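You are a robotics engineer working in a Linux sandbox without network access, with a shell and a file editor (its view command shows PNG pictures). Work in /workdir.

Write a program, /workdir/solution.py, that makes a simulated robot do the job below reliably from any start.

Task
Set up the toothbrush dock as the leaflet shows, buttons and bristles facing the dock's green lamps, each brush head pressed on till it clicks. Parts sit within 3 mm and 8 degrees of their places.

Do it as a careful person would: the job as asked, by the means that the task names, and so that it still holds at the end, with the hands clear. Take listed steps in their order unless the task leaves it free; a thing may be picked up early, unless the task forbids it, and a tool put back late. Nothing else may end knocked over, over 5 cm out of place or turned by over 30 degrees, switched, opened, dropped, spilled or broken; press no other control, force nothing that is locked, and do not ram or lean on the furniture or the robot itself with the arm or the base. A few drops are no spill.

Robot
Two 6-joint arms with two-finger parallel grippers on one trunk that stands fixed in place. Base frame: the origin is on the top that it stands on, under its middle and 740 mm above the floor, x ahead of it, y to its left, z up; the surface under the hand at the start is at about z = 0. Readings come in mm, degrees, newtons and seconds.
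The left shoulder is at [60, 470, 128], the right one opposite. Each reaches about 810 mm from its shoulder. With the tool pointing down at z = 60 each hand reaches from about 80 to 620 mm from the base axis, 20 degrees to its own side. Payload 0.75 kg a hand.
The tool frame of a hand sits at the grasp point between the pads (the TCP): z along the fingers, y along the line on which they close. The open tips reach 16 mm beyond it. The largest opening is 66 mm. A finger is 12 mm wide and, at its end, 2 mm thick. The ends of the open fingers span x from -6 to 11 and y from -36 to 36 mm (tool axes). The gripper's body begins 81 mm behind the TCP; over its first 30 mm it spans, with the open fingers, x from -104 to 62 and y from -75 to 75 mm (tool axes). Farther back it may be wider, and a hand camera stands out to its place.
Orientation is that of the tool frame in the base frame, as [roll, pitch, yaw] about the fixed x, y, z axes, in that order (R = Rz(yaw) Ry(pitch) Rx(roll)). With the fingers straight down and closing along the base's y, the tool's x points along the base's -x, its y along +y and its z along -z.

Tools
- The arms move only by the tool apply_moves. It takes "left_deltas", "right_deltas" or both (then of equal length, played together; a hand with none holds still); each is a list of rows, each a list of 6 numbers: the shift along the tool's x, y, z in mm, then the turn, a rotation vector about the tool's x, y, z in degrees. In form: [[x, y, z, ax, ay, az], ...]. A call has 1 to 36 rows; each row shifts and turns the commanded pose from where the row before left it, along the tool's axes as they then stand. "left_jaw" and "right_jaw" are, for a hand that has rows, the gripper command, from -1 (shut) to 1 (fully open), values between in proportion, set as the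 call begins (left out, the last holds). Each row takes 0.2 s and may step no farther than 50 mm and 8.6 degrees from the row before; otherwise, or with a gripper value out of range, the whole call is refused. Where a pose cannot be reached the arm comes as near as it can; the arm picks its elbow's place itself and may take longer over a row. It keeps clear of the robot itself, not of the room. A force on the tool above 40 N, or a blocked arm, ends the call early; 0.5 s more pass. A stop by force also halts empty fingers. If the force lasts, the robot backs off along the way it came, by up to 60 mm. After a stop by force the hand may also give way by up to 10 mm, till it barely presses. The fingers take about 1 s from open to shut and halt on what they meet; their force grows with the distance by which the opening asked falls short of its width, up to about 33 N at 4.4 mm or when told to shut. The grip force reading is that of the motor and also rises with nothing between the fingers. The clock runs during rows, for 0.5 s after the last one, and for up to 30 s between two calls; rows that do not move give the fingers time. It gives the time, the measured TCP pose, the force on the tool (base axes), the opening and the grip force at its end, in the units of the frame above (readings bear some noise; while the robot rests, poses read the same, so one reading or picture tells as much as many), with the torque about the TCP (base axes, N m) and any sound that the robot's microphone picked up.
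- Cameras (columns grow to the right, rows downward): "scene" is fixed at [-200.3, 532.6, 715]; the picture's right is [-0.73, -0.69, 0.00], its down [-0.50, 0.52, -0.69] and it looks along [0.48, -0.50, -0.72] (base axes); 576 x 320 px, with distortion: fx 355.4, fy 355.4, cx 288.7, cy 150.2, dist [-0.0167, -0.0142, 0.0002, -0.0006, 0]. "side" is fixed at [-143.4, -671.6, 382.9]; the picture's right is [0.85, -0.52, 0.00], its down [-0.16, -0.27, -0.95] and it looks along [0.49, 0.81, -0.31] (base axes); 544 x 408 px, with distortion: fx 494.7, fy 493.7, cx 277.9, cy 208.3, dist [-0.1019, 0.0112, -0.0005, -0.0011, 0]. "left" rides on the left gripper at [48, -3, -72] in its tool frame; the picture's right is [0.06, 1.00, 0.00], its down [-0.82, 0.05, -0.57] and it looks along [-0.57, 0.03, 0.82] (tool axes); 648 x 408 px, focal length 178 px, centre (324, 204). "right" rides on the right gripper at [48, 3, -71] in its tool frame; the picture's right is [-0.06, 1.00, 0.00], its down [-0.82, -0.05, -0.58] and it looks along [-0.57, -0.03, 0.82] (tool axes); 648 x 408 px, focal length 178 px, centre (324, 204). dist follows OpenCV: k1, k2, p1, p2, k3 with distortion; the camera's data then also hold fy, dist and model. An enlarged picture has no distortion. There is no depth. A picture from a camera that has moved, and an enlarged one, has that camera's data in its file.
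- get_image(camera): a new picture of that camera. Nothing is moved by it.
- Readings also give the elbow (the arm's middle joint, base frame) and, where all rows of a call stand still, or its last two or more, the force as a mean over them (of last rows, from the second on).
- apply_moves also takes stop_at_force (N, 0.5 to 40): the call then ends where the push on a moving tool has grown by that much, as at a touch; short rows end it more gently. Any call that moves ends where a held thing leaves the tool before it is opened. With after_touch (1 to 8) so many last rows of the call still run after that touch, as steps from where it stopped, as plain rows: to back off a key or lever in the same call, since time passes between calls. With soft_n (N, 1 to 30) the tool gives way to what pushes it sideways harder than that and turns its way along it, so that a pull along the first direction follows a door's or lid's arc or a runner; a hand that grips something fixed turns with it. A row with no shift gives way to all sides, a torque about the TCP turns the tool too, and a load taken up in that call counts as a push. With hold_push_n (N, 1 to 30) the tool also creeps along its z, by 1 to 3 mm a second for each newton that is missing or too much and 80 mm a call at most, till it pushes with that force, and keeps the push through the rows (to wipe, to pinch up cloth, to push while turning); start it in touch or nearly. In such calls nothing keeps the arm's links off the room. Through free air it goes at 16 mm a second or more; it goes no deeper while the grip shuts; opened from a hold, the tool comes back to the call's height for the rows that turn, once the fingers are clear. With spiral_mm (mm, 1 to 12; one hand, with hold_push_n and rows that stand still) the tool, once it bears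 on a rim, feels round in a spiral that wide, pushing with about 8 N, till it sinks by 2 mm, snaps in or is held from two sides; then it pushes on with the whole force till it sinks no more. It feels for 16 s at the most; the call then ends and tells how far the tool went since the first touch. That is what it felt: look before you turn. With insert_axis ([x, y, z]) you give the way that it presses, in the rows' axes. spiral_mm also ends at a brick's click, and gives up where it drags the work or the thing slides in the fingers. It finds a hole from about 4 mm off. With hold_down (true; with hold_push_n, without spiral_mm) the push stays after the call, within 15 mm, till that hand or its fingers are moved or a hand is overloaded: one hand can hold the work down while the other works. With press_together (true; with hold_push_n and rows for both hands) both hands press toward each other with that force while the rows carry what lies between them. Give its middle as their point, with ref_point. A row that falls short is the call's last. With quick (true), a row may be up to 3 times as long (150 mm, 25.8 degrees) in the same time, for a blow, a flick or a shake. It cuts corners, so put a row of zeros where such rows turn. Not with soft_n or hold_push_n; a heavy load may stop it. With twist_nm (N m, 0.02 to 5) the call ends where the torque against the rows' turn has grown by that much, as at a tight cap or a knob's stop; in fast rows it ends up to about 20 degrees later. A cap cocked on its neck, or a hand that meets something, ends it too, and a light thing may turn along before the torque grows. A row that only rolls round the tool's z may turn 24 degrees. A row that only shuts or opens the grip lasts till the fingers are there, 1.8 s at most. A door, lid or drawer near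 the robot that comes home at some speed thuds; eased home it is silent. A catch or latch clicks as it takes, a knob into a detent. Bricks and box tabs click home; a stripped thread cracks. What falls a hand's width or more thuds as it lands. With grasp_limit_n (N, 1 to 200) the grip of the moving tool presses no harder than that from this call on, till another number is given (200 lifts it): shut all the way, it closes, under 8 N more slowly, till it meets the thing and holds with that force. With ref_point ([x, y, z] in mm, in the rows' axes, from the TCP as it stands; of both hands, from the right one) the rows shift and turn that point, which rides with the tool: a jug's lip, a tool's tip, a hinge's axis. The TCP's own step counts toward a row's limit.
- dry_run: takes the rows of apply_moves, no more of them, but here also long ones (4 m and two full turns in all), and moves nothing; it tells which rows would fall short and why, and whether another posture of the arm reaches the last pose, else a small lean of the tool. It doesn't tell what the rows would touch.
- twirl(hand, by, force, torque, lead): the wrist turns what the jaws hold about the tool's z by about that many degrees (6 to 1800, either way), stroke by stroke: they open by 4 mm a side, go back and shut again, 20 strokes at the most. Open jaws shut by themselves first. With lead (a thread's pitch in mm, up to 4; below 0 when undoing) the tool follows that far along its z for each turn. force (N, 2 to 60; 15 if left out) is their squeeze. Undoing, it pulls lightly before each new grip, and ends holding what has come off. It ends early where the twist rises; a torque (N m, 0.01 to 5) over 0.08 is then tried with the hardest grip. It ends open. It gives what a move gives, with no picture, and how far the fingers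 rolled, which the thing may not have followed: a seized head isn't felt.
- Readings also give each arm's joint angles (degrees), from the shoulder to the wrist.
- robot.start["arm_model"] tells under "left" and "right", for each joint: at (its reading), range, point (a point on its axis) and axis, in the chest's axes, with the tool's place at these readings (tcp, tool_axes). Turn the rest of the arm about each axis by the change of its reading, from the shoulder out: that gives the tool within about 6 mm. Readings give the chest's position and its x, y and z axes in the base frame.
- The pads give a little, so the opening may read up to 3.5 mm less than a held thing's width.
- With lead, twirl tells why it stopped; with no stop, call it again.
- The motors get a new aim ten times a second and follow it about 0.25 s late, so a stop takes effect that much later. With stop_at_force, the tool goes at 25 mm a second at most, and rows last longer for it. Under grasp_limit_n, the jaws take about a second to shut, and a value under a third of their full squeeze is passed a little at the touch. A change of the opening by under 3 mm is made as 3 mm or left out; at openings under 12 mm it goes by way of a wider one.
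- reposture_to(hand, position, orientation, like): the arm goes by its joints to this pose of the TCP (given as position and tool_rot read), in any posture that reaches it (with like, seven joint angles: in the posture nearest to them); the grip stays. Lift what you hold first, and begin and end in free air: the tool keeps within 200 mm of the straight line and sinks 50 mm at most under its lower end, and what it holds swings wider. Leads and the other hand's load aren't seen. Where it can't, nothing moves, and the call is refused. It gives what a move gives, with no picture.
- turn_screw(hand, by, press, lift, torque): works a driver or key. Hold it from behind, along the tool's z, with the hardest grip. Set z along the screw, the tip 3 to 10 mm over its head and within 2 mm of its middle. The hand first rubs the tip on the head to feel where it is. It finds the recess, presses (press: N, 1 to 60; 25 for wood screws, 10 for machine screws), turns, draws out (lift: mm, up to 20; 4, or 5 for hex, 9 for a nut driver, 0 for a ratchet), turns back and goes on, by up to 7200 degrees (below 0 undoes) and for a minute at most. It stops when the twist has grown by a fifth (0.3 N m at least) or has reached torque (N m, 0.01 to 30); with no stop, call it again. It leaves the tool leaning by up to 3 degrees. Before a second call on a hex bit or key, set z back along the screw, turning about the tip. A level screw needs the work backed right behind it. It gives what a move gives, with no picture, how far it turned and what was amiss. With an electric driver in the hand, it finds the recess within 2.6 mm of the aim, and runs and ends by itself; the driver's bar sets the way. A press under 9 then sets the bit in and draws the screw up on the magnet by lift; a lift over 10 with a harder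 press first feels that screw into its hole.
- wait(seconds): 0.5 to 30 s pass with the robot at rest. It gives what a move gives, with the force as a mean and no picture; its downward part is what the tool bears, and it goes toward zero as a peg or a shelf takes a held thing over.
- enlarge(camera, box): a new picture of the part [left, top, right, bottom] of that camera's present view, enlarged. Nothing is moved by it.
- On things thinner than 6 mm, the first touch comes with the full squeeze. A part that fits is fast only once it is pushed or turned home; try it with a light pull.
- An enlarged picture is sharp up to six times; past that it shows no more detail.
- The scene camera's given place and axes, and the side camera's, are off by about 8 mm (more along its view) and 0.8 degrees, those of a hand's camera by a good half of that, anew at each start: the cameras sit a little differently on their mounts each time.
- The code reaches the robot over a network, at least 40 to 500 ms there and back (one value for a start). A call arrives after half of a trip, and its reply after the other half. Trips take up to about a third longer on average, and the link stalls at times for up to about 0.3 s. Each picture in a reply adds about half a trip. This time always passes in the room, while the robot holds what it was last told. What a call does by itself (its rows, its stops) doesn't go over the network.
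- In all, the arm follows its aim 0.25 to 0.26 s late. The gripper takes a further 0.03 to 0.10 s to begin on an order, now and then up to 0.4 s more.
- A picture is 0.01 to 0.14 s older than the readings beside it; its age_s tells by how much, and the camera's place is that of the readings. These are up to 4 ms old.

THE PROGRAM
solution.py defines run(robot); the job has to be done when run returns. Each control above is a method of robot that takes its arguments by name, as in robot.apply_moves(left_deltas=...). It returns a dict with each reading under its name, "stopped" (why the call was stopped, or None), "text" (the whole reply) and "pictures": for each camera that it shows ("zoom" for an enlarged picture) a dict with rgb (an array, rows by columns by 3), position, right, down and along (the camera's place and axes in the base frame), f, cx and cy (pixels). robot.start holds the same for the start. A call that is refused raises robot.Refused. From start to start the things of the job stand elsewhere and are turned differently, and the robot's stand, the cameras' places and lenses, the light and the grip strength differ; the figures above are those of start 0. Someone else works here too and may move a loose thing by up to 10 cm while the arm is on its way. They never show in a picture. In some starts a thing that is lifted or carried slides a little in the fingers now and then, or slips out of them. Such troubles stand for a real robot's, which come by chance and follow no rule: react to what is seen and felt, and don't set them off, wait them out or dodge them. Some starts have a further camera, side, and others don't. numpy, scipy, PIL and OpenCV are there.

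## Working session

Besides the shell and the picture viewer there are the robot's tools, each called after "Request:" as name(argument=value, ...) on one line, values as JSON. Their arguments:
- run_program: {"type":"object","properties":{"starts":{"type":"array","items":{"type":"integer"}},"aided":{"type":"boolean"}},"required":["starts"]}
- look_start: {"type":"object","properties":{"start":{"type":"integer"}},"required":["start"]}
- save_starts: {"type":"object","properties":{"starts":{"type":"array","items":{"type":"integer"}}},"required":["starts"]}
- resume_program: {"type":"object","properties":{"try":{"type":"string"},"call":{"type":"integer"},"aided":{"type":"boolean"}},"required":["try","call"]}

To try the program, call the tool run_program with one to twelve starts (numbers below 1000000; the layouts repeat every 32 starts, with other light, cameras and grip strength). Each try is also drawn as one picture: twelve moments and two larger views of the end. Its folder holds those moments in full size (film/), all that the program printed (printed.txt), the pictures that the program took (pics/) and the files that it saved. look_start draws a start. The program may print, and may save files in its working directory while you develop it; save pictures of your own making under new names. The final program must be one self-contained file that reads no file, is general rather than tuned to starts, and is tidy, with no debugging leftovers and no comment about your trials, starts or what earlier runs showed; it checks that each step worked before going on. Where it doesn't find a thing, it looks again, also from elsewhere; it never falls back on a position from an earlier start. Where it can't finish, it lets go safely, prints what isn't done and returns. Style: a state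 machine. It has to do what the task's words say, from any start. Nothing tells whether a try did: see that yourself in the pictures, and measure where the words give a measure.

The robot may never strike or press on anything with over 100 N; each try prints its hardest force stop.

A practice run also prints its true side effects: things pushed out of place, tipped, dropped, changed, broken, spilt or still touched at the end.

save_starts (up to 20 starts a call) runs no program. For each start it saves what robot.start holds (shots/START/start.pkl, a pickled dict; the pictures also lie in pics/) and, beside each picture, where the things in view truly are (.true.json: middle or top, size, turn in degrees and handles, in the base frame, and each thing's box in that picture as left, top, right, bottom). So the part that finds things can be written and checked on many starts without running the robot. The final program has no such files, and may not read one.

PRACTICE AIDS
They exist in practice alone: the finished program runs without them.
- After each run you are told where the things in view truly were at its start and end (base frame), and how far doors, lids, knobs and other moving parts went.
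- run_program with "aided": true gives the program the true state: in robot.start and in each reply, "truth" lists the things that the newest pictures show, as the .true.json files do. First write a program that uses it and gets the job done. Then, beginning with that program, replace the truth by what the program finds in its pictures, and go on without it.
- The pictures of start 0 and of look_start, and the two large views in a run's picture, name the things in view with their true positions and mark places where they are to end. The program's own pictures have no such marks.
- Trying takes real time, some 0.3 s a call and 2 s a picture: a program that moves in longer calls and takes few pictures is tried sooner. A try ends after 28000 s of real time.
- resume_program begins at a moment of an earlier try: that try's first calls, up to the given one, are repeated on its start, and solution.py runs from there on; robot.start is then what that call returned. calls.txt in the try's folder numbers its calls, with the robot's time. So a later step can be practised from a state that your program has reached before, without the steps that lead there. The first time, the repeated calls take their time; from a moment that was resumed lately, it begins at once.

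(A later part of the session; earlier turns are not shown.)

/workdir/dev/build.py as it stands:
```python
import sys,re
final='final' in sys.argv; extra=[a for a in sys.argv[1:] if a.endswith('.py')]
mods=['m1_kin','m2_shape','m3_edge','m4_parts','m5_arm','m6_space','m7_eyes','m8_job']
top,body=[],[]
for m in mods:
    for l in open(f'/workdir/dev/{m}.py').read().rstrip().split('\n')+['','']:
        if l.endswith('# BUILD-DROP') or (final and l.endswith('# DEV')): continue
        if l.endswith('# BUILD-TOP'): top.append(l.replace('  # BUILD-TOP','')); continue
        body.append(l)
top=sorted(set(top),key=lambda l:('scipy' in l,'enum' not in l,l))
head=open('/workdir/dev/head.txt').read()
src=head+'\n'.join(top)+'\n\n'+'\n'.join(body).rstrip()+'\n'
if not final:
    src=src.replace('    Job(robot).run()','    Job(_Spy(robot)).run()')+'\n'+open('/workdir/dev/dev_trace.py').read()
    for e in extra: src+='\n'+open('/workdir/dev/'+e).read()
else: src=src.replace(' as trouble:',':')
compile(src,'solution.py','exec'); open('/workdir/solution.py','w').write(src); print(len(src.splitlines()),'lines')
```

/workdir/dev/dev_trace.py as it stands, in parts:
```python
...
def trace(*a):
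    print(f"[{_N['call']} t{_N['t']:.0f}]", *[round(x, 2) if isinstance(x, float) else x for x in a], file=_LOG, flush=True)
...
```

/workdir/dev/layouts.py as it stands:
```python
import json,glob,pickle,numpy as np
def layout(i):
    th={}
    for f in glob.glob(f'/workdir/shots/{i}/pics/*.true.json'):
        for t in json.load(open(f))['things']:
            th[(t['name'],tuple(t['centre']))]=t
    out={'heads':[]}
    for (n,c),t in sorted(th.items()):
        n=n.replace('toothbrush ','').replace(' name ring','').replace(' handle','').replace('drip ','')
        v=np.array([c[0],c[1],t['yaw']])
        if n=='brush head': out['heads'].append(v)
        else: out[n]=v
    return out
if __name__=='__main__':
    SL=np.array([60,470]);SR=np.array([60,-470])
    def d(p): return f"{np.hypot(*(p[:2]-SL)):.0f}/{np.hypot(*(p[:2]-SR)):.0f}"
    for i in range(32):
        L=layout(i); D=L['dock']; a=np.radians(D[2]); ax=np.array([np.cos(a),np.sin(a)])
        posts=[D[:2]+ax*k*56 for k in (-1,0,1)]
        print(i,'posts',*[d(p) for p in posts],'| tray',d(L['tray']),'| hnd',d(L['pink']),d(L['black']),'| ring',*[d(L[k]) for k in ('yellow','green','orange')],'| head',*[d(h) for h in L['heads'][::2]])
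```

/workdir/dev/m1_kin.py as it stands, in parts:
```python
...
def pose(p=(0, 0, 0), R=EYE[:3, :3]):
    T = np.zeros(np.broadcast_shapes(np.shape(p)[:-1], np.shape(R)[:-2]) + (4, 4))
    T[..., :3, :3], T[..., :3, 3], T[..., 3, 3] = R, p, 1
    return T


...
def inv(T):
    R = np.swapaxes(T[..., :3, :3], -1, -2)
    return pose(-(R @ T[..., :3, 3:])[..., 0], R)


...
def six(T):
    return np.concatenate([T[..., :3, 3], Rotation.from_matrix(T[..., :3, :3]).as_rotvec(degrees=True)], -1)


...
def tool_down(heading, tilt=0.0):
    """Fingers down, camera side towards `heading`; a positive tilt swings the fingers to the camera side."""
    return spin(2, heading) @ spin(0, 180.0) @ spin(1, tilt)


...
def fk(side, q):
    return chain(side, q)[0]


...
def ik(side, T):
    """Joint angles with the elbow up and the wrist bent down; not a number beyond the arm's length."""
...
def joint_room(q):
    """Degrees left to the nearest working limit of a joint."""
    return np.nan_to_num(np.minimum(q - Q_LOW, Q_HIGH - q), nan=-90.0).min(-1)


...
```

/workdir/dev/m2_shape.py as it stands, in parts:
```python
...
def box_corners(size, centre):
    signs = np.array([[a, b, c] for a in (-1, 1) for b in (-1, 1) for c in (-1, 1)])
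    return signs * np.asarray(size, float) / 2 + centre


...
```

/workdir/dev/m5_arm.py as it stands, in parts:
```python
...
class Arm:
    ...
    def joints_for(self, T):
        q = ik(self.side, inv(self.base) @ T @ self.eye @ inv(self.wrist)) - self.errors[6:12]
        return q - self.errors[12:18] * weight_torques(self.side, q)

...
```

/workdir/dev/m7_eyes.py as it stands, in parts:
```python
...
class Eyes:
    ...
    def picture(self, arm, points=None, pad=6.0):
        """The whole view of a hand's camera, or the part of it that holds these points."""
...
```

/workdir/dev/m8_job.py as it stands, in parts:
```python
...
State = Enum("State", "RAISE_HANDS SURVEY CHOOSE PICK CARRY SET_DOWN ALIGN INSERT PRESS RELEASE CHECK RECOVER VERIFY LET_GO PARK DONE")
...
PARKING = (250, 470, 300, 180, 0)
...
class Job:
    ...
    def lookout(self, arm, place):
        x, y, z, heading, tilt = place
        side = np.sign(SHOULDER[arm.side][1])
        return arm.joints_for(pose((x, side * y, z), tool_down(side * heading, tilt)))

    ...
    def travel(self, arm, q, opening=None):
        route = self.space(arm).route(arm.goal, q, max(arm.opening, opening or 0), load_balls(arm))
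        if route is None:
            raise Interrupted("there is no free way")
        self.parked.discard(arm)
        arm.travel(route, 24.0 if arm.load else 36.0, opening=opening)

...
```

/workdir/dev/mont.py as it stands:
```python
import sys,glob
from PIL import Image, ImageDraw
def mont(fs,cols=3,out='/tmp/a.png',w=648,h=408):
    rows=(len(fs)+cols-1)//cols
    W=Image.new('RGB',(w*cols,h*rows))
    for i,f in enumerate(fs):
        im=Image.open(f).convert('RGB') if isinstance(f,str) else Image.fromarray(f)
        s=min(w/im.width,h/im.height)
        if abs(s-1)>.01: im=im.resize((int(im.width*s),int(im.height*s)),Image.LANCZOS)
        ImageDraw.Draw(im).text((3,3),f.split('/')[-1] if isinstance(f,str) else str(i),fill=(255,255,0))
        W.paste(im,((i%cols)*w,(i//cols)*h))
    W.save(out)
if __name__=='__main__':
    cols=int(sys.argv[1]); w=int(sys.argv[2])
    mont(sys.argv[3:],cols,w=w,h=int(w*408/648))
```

View /workdir/start0/pics/000_scene.png

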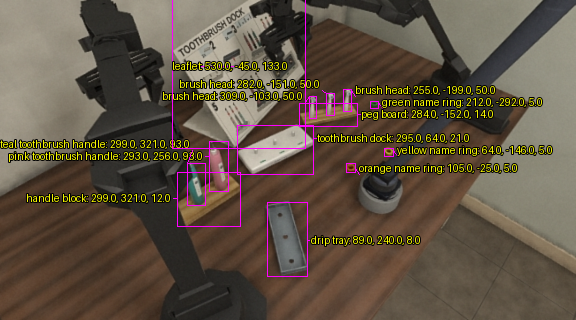

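```bash
cd /workdir/dev; python3 - <<'E'
from layouts import *
np.set_printoptions(precision=0,suppress=True,linewidth=250)
for i in range(32):
    L=layout(i); print(i,{k[:6]:tuple(int(x) for x in v) for k,v in L.items() if k in('dock','tray','handle block','peg board','leaflet','yellow','green','orange')})
E
```

```text
0 {'tray': (89, 240, 147), 'green': (212, -292, 86), 'handle': (299, 321, -95), 'leafle': (530, -45, -76), 'orange': (105, -25, -150), 'peg bo': (284, -152, -120), 'dock': (295, 64, -103), 'yellow': (64, -146, 52)}
1 {'tray': (56, 225, 126), 'green': (223, -79, -164), 'handle': (389, 386, -105), 'leafle': (503, 17, -97), 'orange': (272, -251, -157), 'peg bo': (279, -133, -90), 'dock': (246, 70, 93), 'yellow': (61, 54, -63)}
2 {'tray': (391, 349, -89), 'green': (115, -51, 19), 'handle': (212, 318, -129), 'leafle': (571, 102, -88), 'orange': (116, 56, -103), 'peg bo': (316, -191, -130), 'dock': (154, 142, 177), 'yellow': (212, 6, -156)}
3 {'tray': (11, 271, -168), 'green': (-80, 76, 158), 'handle': (231, 339, -111), 'orange': (1, -159, 128), 'peg bo': (195, -191, -90), 'dock': (181, 71, 14), 'yellow': (-144, -42, 60)}
4 {'tray': (100, 141, -46), 'green': (208, -225, 75), 'handle': (260, 357, -111), 'leafle': (560, 96, -91), 'orange': (195, -38, 86), 'peg bo': (314, -192, -119), 'dock': (324, 74, 155), 'yellow': (160, -152, -171)}
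5 {'tray': (210, 330, 138), 'green': (442, -247, -142), 'handle': (468, 377, -93), 'orange': (366, -46, -106), 'peg bo': (437, -81, -83), 'dock': (269, 96, 66), 'yellow': (293, -273, -176)}
6 {'tray': (249, 272, -95), 'green': (177, -230, 160), 'handle': (500, 156, -79), 'leafle': (675, 14, -92), 'orange': (283, -123, 34), 'peg bo': (463, -151, -59), 'dock': (256, 3, 16), 'yellow': (159, -168, -117)}
7 {'tray': (157, 138, 138), 'green': (414, -297, 58), 'handle': (393, 421, -79), 'leafle': (640, 200, -88), 'orange': (490, -231, -38), 'peg bo': (337, -137, -85), 'dock': (389, 145, 44), 'yellow': (300, 14, 113)}
8 {'tray': (198, 412, 75), 'green': (154, -14, -56), 'handle': (366, 424, -99), 'leafle': (560, 135, -88), 'orange': (363, 58, 23), 'peg bo': (306, -173, -82), 'dock': (234, 188, -154), 'yellow': (417, -68, 10)}
9 {'tray': (191, 251, -20), 'green': (234, -224, 119), 'handle': (225, 458, -121), 'leafle': (599, 264, -93), 'orange': (449, 29, -147), 'dock': (280, 88, -163), 'yellow': (389, -245, -45)}
10 {'tray': (358, 85, -121), 'green': (216, -244, -14), 'handle': (425, 316, -102), 'leafle': (593, -34, -93), 'orange': (296, -163, 91), 'peg bo': (391, -123, -87), 'dock': (127, -212, -83), 'yellow': (217, -175, -28)}
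11 {'tray': (226, 398, -158), 'green': (407, -262, -85), 'handle': (437, 409, -105), 'leafle': (592, 57, -82), 'orange': (230, -96, 0), 'peg bo': (358, -104, -107), 'dock': (354, 120, 102), 'yellow': (242, 46, -36)}
12 {'tray': (74, 175, 169), 'green': (279, 89, 65), 'handle': (366, 153, -82), 'leafle': (547, 44, -91), 'orange': (136, -275, -174), 'peg bo': (239, -164, -95), 'dock': (139, -116, -95), 'yellow': (412, -16, -175)}
13 {'tray': (352, 526, -15), 'green': (422, 122, -45), 'handle': (445, 258, -65), 'leafle': (662, 67, -89), 'orange': (409, -87, 67), 'peg bo': (506, -98, -90), 'dock': (226, -66, -53), 'yellow': (575, -236, 92)}
14 {'tray': (226, 358, -68), 'green': (365, 50, -96), 'handle': (386, 350, -114), 'leafle': (590, 138, -85), 'orange': (360, 2, -59), 'peg bo': (255, -149, -86), 'dock': (173, 139, 128), 'yellow': (415, 125, 113)}
15 {'tray': (397, 287, 82), 'green': (403, -230, 80), 'handle': (497, 168, -100), 'leafle': (672, -70, -88), 'orange': (425, -6, -107), 'peg bo': (296, -174, -83), 'dock': (186, 90, 13), 'yellow': (181, -218, -108)}
16 {'tray': (190, -148, -19), 'green': (337, -51, 133), 'handle': (360, 160, -118), 'leafle': (671, -139, -91), 'orange': (206, -405, 128), 'peg bo': (501, -232, -70), 'dock': (505, 56, 90), 'yellow': (304, -311, 120)}
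17 {'tray': (-102, 254, -151), 'green': (69, -271, -16), 'handle': (262, 337, -55), 'leafle': (472, 92, -91), 'orange': (185, -43, -167), 'peg bo': (250, -188, -97), 'dock': (110, 126, -178), 'yellow': (-37, -207, -47)}
18 {'tray': (15, 205, -32), 'green': (275, -120, 55), 'handle': (360, 274, -84), 'leafle': (537, 17, -91), 'orange': (341, 102, 132), 'peg bo': (180, -188, -82), 'dock': (222, 119, -89), 'yellow': (60, -53, 87)}
19 {'tray': (200, 257, 102), 'green': (299, -277, -163), 'handle': (464, 150, -90), 'leafle': (676, -20, -89), 'orange': (413, 6, -112), 'peg bo': (505, -270, -96), 'dock': (227, 47, 29), 'yellow': (453, -149, 100)}
20 {'tray': (222, 404, -132), 'green': (365, 27, -90), 'handle': (404, 415, -110), 'orange': (276, 30, 11), 'dock': (365, 177, -21), 'yellow': (143, 9, -139)}
21 {'tray': (73, 240, -28), 'green': (135, 70, -31), 'handle': (321, 333, -124), 'leafle': (514, 100, -90), 'orange': (170, -95, -150), 'peg bo': (341, -101, -85), 'dock': (292, 87, -179), 'yellow': (107, 8, -6)}
22 {'tray': (276, 421, -123), 'green': (130, -5, -154), 'handle': (407, 210, -77), 'leafle': (607, 88, -96), 'orange': (440, 11, 99), 'peg bo': (278, -144, -113), 'dock': (125, 156, -179), 'yellow': (442, -100, 170)}
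23 {'tray': (161, 226, 96), 'green': (292, -180, -33), 'handle': (434, 48, -81), 'leafle': (621, 18, -81), 'orange': (458, -156, 45), 'dock': (236, 2, -58), 'yellow': (58, -275, -76)}
24 {'tray': (245, 376, -44), 'green': (187, -256, -73), 'handle': (459, 366, -76), 'leafle': (655, 156, -83), 'orange': (498, -271, -154), 'peg bo': (301, -162, -69), 'dock': (299, 146, -125), 'yellow': (389, -64, 141)}
25 {'tray': (-10, 246, 109), 'green': (409, -209, -96), 'handle': (308, 358, -60), 'leafle': (550, 158, -90), 'orange': (295, -23, 167), 'peg bo': (173, -154, -72), 'dock': (166, 84, 75), 'yellow': (71, -90, -170)}
26 {'tray': (241, 369, 120), 'green': (197, -13, -162), 'handle': (452, 419, -89), 'leafle': (584, 62, -92), 'orange': (170, 147, -146), 'peg bo': (326, -122, -128), 'dock': (344, 154, 138), 'yellow': (136, -57, -154)}
27 {'tray': (154, 220, -155), 'green': (217, -250, 50), 'handle': (367, 413, -93), 'leafle': (498, 39, -82), 'orange': (263, -273, 102), 'peg bo': (311, -130, -96), 'dock': (237, 59, -173), 'yellow': (-28, -248, 176)}
28 {'tray': (296, 397, 47), 'green': (433, 109, 173), 'handle': (481, 242, -80), 'leafle': (660, 38, -87), 'orange': (103, -61, 123), 'peg bo': (312, -159, -77), 'dock': (272, 106, 67), 'yellow': (486, -82, -111)}
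29 {'tray': (152, 44, 126), 'green': (316, -37, -114), 'handle': (278, 421, -118), 'leafle': (559, 123, -86), 'orange': (150, -179, -131), 'peg bo': (277, -188, -81), 'dock': (342, 126, -65), 'yellow': (397, -150, 53)}
30 {'tray': (225, 448, 79), 'green': (248, -25, -117), 'handle': (489, 336, -79), 'leafle': (653, 132, -91), 'orange': (588, -155, -179), 'peg bo': (454, -84, -115), 'dock': (180, 195, -63), 'yellow': (315, -86, 97)}
31 {'tray': (183, 251, 75), 'green': (132, 130, -18), 'handle': (371, 352, -117), 'leafle': (606, 153, -94), 'orange': (464, -161, -124), 'peg bo': (296, -83, -62), 'dock': (342, 122, 93), 'yellow': (449, 140, 163)}
```

```bash
cd /workdir/runs/013_start0; grep -n "out of reach\|body" log.txt | cut -c1-600; sed -n 1,8p log.txt | cut -c1-400; cat /workdir/dev/probe2.py; ls pics | head -80; tail -5 calls.txt | cut -c1-300
```

```text
6:[4 t9] INTERRUPTED the place is out of reach
63:[49 t108]    mv l 25 [105. 556. 333.] err [ 3.01 -0.56  0.01  0.71 -0.32 -4.62] F [0. 0. 2.] w 66.0  left hand out of reach, approached as far as the arm can: row 24 (row 24: the arm would meet the robot's body; short by 6.0 mm and 7.0 degrees)
64:[49 t108] INTERRUPTED a pose was out of reach
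[0 t0] STATE RAISE_HANDS  real 0 cpu 0
[1 t1]    mv l 3 [393. 346. 307.] err [-0.02 -0.4  -0.18  0.02 -0.05  0.08] F [-2.  1. -2.] w 66.0  
[2 t2]    mv r 2 [350. -46. 236.] err [ 0.03 -0.27 -0.27  0.01 -0.18 -0.06] F [-2. -4. -2.] w 66.0  
[3 t4]    mv l 7 [249. 469. 302.] err [-0.21  0.9  -0.26  0.42  0.56  0.1 ] F [2. 0. 2.] w 66.0  
[4 t9]    mv r 17 [ 248. -474.  298.] err [ 2.41  0.93 -0.96 -1.27  0.67  2.17] F [1. 0. 2.] w 66.0  
[4 t9] INTERRUPTED the place is out of reach
[4 t9] STATE RECOVER  real 2 cpu 0
[4 t9] STATE SURVEY  real 2 cpu 0

import pickle, time, os
np.set_printoptions(precision=2,suppress=True,linewidth=200)
LOG=open('log.txt','w')
def log(*a): print(*a,file=LOG,flush=True)
REC=[]
def read(r,h): return pose(r[h+'_position'],Rotation.from_euler('xyz',r[h+'_tool_rot'],degrees=True).as_matrix())
def proj(p,X):
    d=np.atleast_2d(X)-p['position']; z=d@p['along']
    return np.column_stack([p['cx']+p['f']*(d@p['right'])/z,p['cy']+p['f']*(d@p['down'])/z])
class P:
    def __init__(s,robot):
        s.r=robot; s.last=robot.start; s.cmd={h:ik(h,read(robot.start,h)) for h in('left','right')}
    def goq(s,h,q,jaw=None,hold=0,tag='',step=30,**k):
        q0=s.cmd[h]; n=1
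        while True:
            Ts=[fk(h,q0+(q-q0)*i/n) for i in range(n+1)]
            rows=np.array([six(inv(a)@b) for a,b in zip(Ts,Ts[1:])])
            if np.linalg.norm(rows[:,:3],axis=1).max()<step and np.linalg.norm(rows[:,3:],axis=1).max()<8.3: break
            n+=1+n//5
        rows=rows.tolist()+[[0]*6]*hold
        if jaw is not None:k[h+'_jaw']=jaw
        for i in range(0,len(rows),36): r=s.r.apply_moves(**{h+'_deltas':rows[i:i+36]},**k)
        s.last=r; s.cmd[h]=np.array(q); qm=ik(h,read(r,h))
        if r['stopped'] or 'out of reach' in r['text']: s.cmd[h]=qm; log('RESYNC')
        log(tag,h[0],r['t'],'q',q,'err',qm-q,'F',r[h+'_force'],r[h+'_gripper_width'],r['stopped'] or '')
        REC.append(dict(tag=tag,h=h,q=np.array(q),r={k:v for k,v in r.items() if k!='pictures'}))
        return r
    def go(s,h,p,R,**k):
        q=ik(h,pose(p,R)); assert joint_room(q)>0,(p,q)
        return s.goq(h,q,**k)
    def pic(s,cam,box=None,tag=''):
        r=s.r.get_image(camera=cam) if box is None else s.r.enlarge(camera=cam,box=[float(x) for x in box])
        p=r['pictures']['zoom' if box is not None else cam]
        REC.append(dict(tag=tag,pic=p,cam=cam,box=box,cmd=dict(s.cmd),r={k:v for k,v in s.last.items() if k!='pictures'},truth=r.get('truth')))
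        return p
    def zoom(s,h,X,pad=14,tag=''):
        p0=s.r.start['pictures'][h]
        if h in s.cmd:
            C=read(s.last,h)@inv(read(s.r.start,h))
            p=dict(p0,position=carry(C,p0['position']),**{k:C[:3,:3]@p0[k] for k in('right','down','along')})
        else: p=p0
        H,W=p0['rgb'].shape[:2]
        uv=proj(p,X); lo=uv.min(0)-pad; hi=uv.max(0)+pad; c=(lo+hi)/2
        w=min(W,max(hi[0]-lo[0],(hi[1]-lo[1])*W/H,W/6)); hh=w*H/W
        a=np.clip(c[0]-w/2,0,W-w); b=np.clip(c[1]-hh/2,0,H-hh)
        return s.pic(h,[a,b,a+w,b+hh],tag)
    def save(s): pickle.dump(dict(rec=REC,start=s.r.start),open('rec.pkl','wb'))
def thing(r,name): 
    t=[t for t in r['truth'] if name in t['name']][0]; return upright(t['centre'][0],t['centre'][1],0,t['yaw'])
def corners(sx,sy,z0,z1): return np.array([[a*sx/2,b*sy/2,z] for a in(-1,1) for b in(-1,1) for z in(z0,z1)])
000_left.json
000_left.png
000_right.json
000_right.png
000_scene.json
000_scene.png
000_side.json
000_side.png
007_left.json
007_left.png
009_left.json
009_left.png
014_right.json
014_right.png
016_right.json
016_right.png
020_zoom.json
020_zoom.png
023_zoom.json
023_zoom.png
025_zoom.json
025_zoom.png
028_zoom.json
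028_zoom.png
032_zoom.json
032_zoom.png
035_zoom.json
035_zoom.png
037_zoom.json
037_zoom.png
040_zoom.json
040_zoom.png
043_zoom.json
043_zoom.png
045_zoom.json
045_zoom.png
048_zoom.json
048_zoom.png
051_zoom.json
051_zoom.png
053_zoom.json
053_zoom.png
055_zoom.json
055_zoom.png
058_zoom.json
058_zoom.png
062_zoom.json
062_zoom.png
068_left.json
068_left.png
070_left.json
070_left.png
074_right.json
074_right.png
076_right.json
076_right.png
078_right.json
078_right.png
082_zoom.json
082_zoom.png
085_zoom.json
085_zoom.png
089_zoom.json
089_zoom.png
091_zoom.json
091_zoom.png
094_zoom.json
094_zoom.png
096_zoom.json
096_zoom.png
100_zoom.json
100_zoom.png
102_zoom.json
102_zoom.png
105_zoom.json
105_zoom.png
107_zoom.json
107_zoom.png
109_zoom.json
109_zoom.png
123 263.1 s apply_moves
124 263.4 s get_image
125 266.8 s apply_moves
126 267.0 s get_image
127 269.7 s apply_moves
```

```bash
cd /workdir/dev; cat > x2.py <<'E'
def _probe(self):
    arm=self.arms[0]
    arm.travel([self.lookout(arm, PARKING)], 36.0)
    arm.travel([arm.joints_for(pose((330,470,250),tool_down(180,0)))], 36.0)
    start=fk('left',arm.command); rec=[]
    for z in (10,60,130,200,270,330):
      for head in (180,90,-90,15):
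        for tilt in (-25,0,25):
            Ts=[pose((60+r,470,z),tool_down(head,tilt)) for r in range(290,-1,-10)]
            q=ik('left',np.array(Ts)); ok=joint_room(q)>0
            if not ok.any(): trace(z,head,tilt,'none'); continue
            Ts=[T for T,o in zip(Ts,ok) if o]; q=q[ok]
            way=[fk('left',arm.command+(q[0]-arm.command)*k/5) for k in range(5)]+Ts
            rows=[six(inv(a)@b).tolist() for a,b in zip(way,way[1:])]
            try: r=self.robot.dry_run(left_deltas=rows)
            except self.robot.Refused as e: trace('refused',e); continue
            txt=' | '.join(l for l in r['text'].splitlines() if not l.startswith(('t:','left_','right_','chest')))
            trace(z,head,tilt,'r from',Ts[0][0,3]-60,'to',Ts[-1][0,3]-60,txt[:330]); rec.append((z,head,tilt,q,txt))
    pickle.dump(rec,open('rec.pkl','wb'))
    # the pole's base from a few sides
    for p,h,t in (((190,150,250),-135,-5),((150,200,300),180,10),((200,120,200),30,-10)):
        q=arm.joints_for(pose(p,tool_down(h,t)))
        if joint_room(q)>0:
            arm.travel([q],36.); pic=self.eyes.picture(arm,box_corners((160,160,160),(0,0,60)))
            pickle.dump((pic.raw,pic.f,pic.centre,pic.camera),open(f'pole{p[0]}.pkl','wb'))
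    return State.DONE
Job.raise_hands=_probe
E
python3 build.py x2.py
```

```text
1925 lines
```

Request:
run_program(starts=[0], aided=true)

```text
start 0: the program ran to its end; ended at 33 s after 77 calls; force stops 0; side effects: none; picture: runs/014_start0/film.png
truly, at the start (base frame, mm): toothbrush dock middle [295.0, 64.0, 21.0], turned -103.0 degrees; drip tray middle [89.0, 240.0, 8.0], turned 147.0 degrees; pink toothbrush handle middle [293.0, 256.0, 93.0], turned -81.0 degrees; yellow name ring middle [64.0, -146.0, 5.0], turned 52.0 degrees; black toothbrush handle middle [305.0, 386.0, 93.0], turned -117.0 degrees; green name ring middle [212.0, -292.0, 5.0], turned 86.0 degrees; teal toothbrush handle middle [299.0, 321.0, 93.0], turned -87.0 degrees; orange name ring middle [105.0, -25.0, 5.0], turned -150.0 degrees; brush head middle [309.0, -103.0, 50.0], turned -120.0 degrees; brush head middle [282.0, -151.0, 50.0], turned -120.0 degrees; brush head middle [255.0, -199.0, 50.0], turned -120.0 degrees; leaflet middle [530.0, -45.0, 133.0], turned -76.0 degrees; peg board middle [284.0, -152.0, 14.0], turned -120.0 degrees; handle block middle [299.0, 321.0, 12.0], turned -95.0 degrees
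truly, at the end (base frame, mm): toothbrush dock middle [295.0, 64.0, 21.0], turned -103.0 degrees; drip tray middle [89.0, 240.0, 8.0], turned 147.0 degrees; pink toothbrush handle middle [293.0, 256.0, 93.0], turned -81.0 degrees; yellow name ring middle [64.0, -146.0, 5.0], turned 52.0 degrees; black toothbrush handle middle [305.0, 386.0, 93.0], turned -117.0 degrees; green name ring middle [212.0, -292.0, 5.0], turned 86.0 degrees; teal toothbrush handle middle [299.0, 321.0, 93.0], turned -87.0 degrees; orange name ring middle [105.0, -25.0, 5.0], turned -150.0 degrees; brush head middle [309.0, -103.0, 50.0], turned -120.0 degrees; brush head middle [282.0, -151.0, 50.0], turned -120.0 degrees; brush head middle [255.0, -199.0, 50.0], turned -120.0 degrees; leaflet middle [530.0, -45.0, 133.0], turned -76.0 degrees; peg board middle [284.0, -152.0, 14.0], turned -120.0 degrees; handle block middle [299.0, 321.0, 12.0], turned -95.0 degrees
Not in place: drip tray, black handle, pink handle, teal handle, green ring, yellow ring, orange ring, brush head 1, brush head 2, brush head 3
```

```bash
cd /workdir/runs/014_start0; grep -v "   mv" log.txt | sed 's/\[[0-9]* t[0-9]*\]//' | cut -c1-200; ls pics; cd /workdir/dev; python3 mont.py 3 648 ../runs/014_start0/pics/*zoom.png
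```

```text
 STATE RAISE_HANDS  real 0 cpu 0
 10 180 -25 none
 10 180 0 r from 290.0 to 150.0 left hand would fall short: row 19 (row 19: the arm would meet the robot's body; short by 10.0 mm and 0.0 degrees; no clear posture reaches the last pose from here; it 
 10 180 25 r from 290.0 to 70.0 left hand would fall short: row 23, 24, 25, 26, 27 (row 23: the arm would meet the robot's body; short by 4.0 mm and 0.0 degrees; no clear posture reaches the last pose
 10 90 -25 r from 290.0 to 130.0 left hand would fall short: row 16, 17, 18, 19, 20, 21 (row 16: the arm would meet the robot's body; short by 4.0 mm and 0.0 degrees; no clear posture reaches the last
 10 90 0 r from 290.0 to 150.0 left hand would fall short: row 17, 18, 19 (row 17: the arm would meet the robot's body; short by 12.0 mm and 0.0 degrees; no clear posture reaches the last pose from he
 10 90 25 r from 290.0 to 130.0 left hand would fall short: row 17, 18, 19, 20, 21 (row 17: the arm would meet the robot's body; short by 11.0 mm and 0.0 degrees; no clear posture reaches the last pos
 10 -90 -25 r from 290.0 to 130.0 left hand would fall short: row 17, 18, 19, 20, 21 (row 17: the arm would meet the robot's body; short by 11.0 mm and 0.0 degrees; no clear posture reaches the last p
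 10 -90 0 r from 290.0 to 150.0 left hand would fall short: row 17, 18, 19 (row 17: the arm would meet the robot's body; short by 13.0 mm and 0.0 degrees; no clear posture reaches the last pose from h
 10 -90 25 r from 290.0 to 130.0 left hand would fall short: row 16, 17, 18, 19, 20, 21 (row 16: the arm would meet the robot's body; short by 4.0 mm and 0.0 degrees; no clear posture reaches the last
 10 15 -25 r from 290.0 to 230.0 every row is in reach
 10 15 0 r from 290.0 to 150.0 left hand would fall short: row 18, 19 (row 18: the arm would meet the robot's body; short by 6.0 mm and 0.0 degrees; no clear posture reaches the last pose from here; i
 10 15 25 r from 290.0 to 240.0 left hand would fall short: row 9, 10 (row 9: the arm would meet the robot's body; short by 9.0 mm and 0.0 degrees; no clear posture reaches the last pose from here; it
 60 180 -25 r from 290.0 to 210.0 every row is in reach
 60 180 0 r from 290.0 to 100.0 left hand would fall short: row 22, 23, 24 (row 22: the arm would meet the robot's body; short by 4.0 mm and 0.0 degrees; no clear posture reaches the last pose from he
 60 180 25 r from 290.0 to 40.0 left hand would fall short: row 22, 23, 24, 25, 26, 27, 28, 29, 30 (row 22: the arm would meet the robot's body; short by 4.0 mm and 0.0 degrees; no clear posture reach
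 60 90 -25 r from 290.0 to 90.0 left hand would fall short: row 18, 19, 20, 21, 22, 23, 24, 25 (row 18: the arm would meet the robot's body; short by 5.0 mm and 0.0 degrees; no clear posture reaches t
 60 90 0 r from 290.0 to 100.0 left hand would fall short: row 19, 20, 21, 22, 23, 24 (row 19: the arm would meet the robot's body; short by 11.0 mm and 0.0 degrees; no clear posture reaches the last 
 60 90 25 r from 290.0 to 90.0 left hand would fall short: row 19, 20, 21, 22, 23, 24, 25 (row 19: the arm would meet the robot's body; short by 12.0 mm and 0.0 degrees; no clear posture reaches the l
 60 -90 -25 r from 290.0 to 90.0 left hand would fall short: row 19, 20, 21, 22, 23, 24, 25 (row 19: the arm would meet the robot's body; short by 12.0 mm and 0.0 degrees; no clear posture reaches the
 60 -90 0 r from 290.0 to 100.0 left hand would fall short: row 19, 20, 21, 22, 23, 24 (row 19: the arm would meet the robot's body; short by 10.0 mm and 0.0 degrees; no clear posture reaches the last
 60 -90 25 r from 290.0 to 90.0 left hand would fall short: row 18, 19, 20, 21, 22, 23, 24, 25 (row 18: the arm would meet the robot's body; short by 5.0 mm and 0.0 degrees; no clear posture reaches t
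 60 15 -25 r from 290.0 to 180.0 every row is in reach
 60 15 0 r from 290.0 to 100.0 left hand would fall short: row 21, 22, 23, 24 (row 21: the arm would meet the robot's body; short by 5.0 mm and 0.0 degrees; no clear posture reaches the last pose from
 60 15 25 r from 290.0 to 200.0 every row is in reach
 130 180 -25 r from 290.0 to 130.0 every row is in reach
 130 180 0 r from 290.0 to 40.0 left hand would fall short: row 29, 30 (row 29: the arm would meet the robot's body; short by 8.0 mm and 0.0 degrees; no clear posture reaches the last pose from here)
 130 180 25 r from 290.0 to 0.0 left hand would fall short: row 29, 30, 31, 32, 33, 34 (row 29: the arm would meet the robot's body; short by 9.0 mm and 0.0 degrees; no clear posture reaches the last 
 130 90 -25 r from 290.0 to 30.0 left hand would fall short: row 26, 27, 28, 29, 30, 31 (row 26: the arm would meet the robot's body; short by 12.0 mm and 0.0 degrees; no clear posture reaches the las
 130 90 0 r from 290.0 to 40.0 left hand would fall short: row 26, 27, 28, 29, 30 (row 26: the arm would meet the robot's body; short by 9.0 mm and 0.0 degrees; no clear posture reaches the last pose 
 130 90 25 r from 290.0 to 30.0 left hand would fall short: row 25, 26, 27, 28, 29, 30, 31 (row 25: the arm would meet the robot's body; short by 12.0 mm and 0.0 degrees; no clear posture reaches the 
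 130 -90 -25 r from 290.0 to 30.0 left hand would fall short: row 25, 26, 27, 28, 29, 30, 31 (row 25: the arm would meet the robot's body; short by 11.0 mm and 0.0 degrees; no clear posture reaches th
 130 -90 0 r from 290.0 to 40.0 left hand would fall short: row 26, 27, 28, 29, 30 (row 26: the arm would meet the robot's body; short by 9.0 mm and 0.0 degrees; no clear posture reaches the last pose
 130 -90 25 r from 290.0 to 30.0 left hand would fall short: row 26, 27, 28, 29, 30, 31 (row 26: the arm would meet the robot's body; short by 10.0 mm and 0.0 degrees; no clear posture reaches the las
 130 15 -25 r from 290.0 to 120.0 every row is in reach
 130 15 0 r from 290.0 to 40.0 left hand would fall short: row 29, 30 (row 29: the arm would meet the robot's body; short by 11.0 mm and 0.0 degrees; no clear posture reaches the last pose from here)
 130 15 25 r from 290.0 to 120.0 every row is in reach
 200 180 -25 r from 290.0 to 110.0 every row is in reach
 200 180 0 r from 290.0 to 20.0 every row is in reach
 200 180 25 r from 290.0 to 0.0 left hand would fall short: row 34 (row 34: the arm would meet the robot's body; short by 6.0 mm and 0.0 degrees; no clear posture reaches the last pose from here; it d
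 200 90 -25 r from 290.0 to 30.0 left hand would fall short: row 30, 31 (row 30: the arm would meet the robot's body; short by 6.0 mm and 0.0 degrees; no clear posture reaches the last pose from here;
 200 90 0 r from 290.0 to 20.0 every row is in reach
 200 90 25 r from 290.0 to 30.0 left hand would fall short: row 30, 31 (row 30: the arm would meet the robot's body; short by 6.0 mm and 0.0 degrees; no clear posture reaches the last pose from here; 
 200 -90 -25 r from 290.0 to 30.0 left hand would fall short: row 30, 31 (row 30: the arm would meet the robot's body; short by 5.0 mm and 0.0 degrees; no clear posture reaches the last pose from here
 200 -90 0 r from 290.0 to 20.0 every row is in reach
 200 -90 25 r from 290.0 to 30.0 left hand would fall short: row 30, 31 (row 30: the arm would meet the robot's body; short by 9.0 mm and 0.0 degrees; no clear posture reaches the last pose from here;
 200 15 -25 r from 290.0 to 90.0 every row is in reach
 200 15 0 r from 290.0 to 20.0 every row is in reach
 200 15 25 r from 290.0 to 90.0 every row is in reach
 270 180 -25 r from 290.0 to 90.0 every row is in reach
 270 180 0 r from 290.0 to 0.0 every row is in reach
 270 180 25 r from 290.0 to 90.0 every row is in reach
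 270 90 -25 r from 290.0 to 70.0 every row is in reach
 270 90 0 r from 290.0 to 10.0 every row is in reach
 270 90 25 r from 290.0 to 70.0 every row is in reach
 270 -90 -25 r from 290.0 to 70.0 every row is in reach
 270 -90 0 r from 290.0 to 0.0 every row is in reach
 270 -90 25 r from 290.0 to 70.0 every row is in reach
 270 15 -25 r from 290.0 to 80.0 every row is in reach
 270 15 0 r from 290.0 to 10.0 every row is in reach
 270 15 25 r from 290.0 to 90.0 every row is in reach
 330 180 -25 r from 290.0 to 90.0 every row is in reach
 330 180 0 r from 290.0 to 60.0 every row is in reach
 330 180 25 none
 330 90 -25 r from 290.0 to 120.0 every row is in reach
 330 90 0 r from 290.0 to 60.0 every row is in reach
 330 90 25 r from 290.0 to 120.0 every row is in reach
 330 -90 -25 r from 290.0 to 120.0 every row is in reach
 330 -90 0 r from 290.0 to 60.0 every row is in reach
 330 -90 25 r from 290.0 to 120.0 every row is in reach
 330 15 -25 none
 330 15 0 r from 290.0 to 60.0 every row is in reach
 330 15 25 r from 290.0 to 90.0 every row is in reach
000_left.json
000_left.png
000_right.json
000_right.png
000_scene.json
000_scene.png
000_side.json
000_side.png
077_zoom.json
077_zoom.png
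080_zoom.json
080_zoom.png
083_zoom.json
083_zoom.png
```

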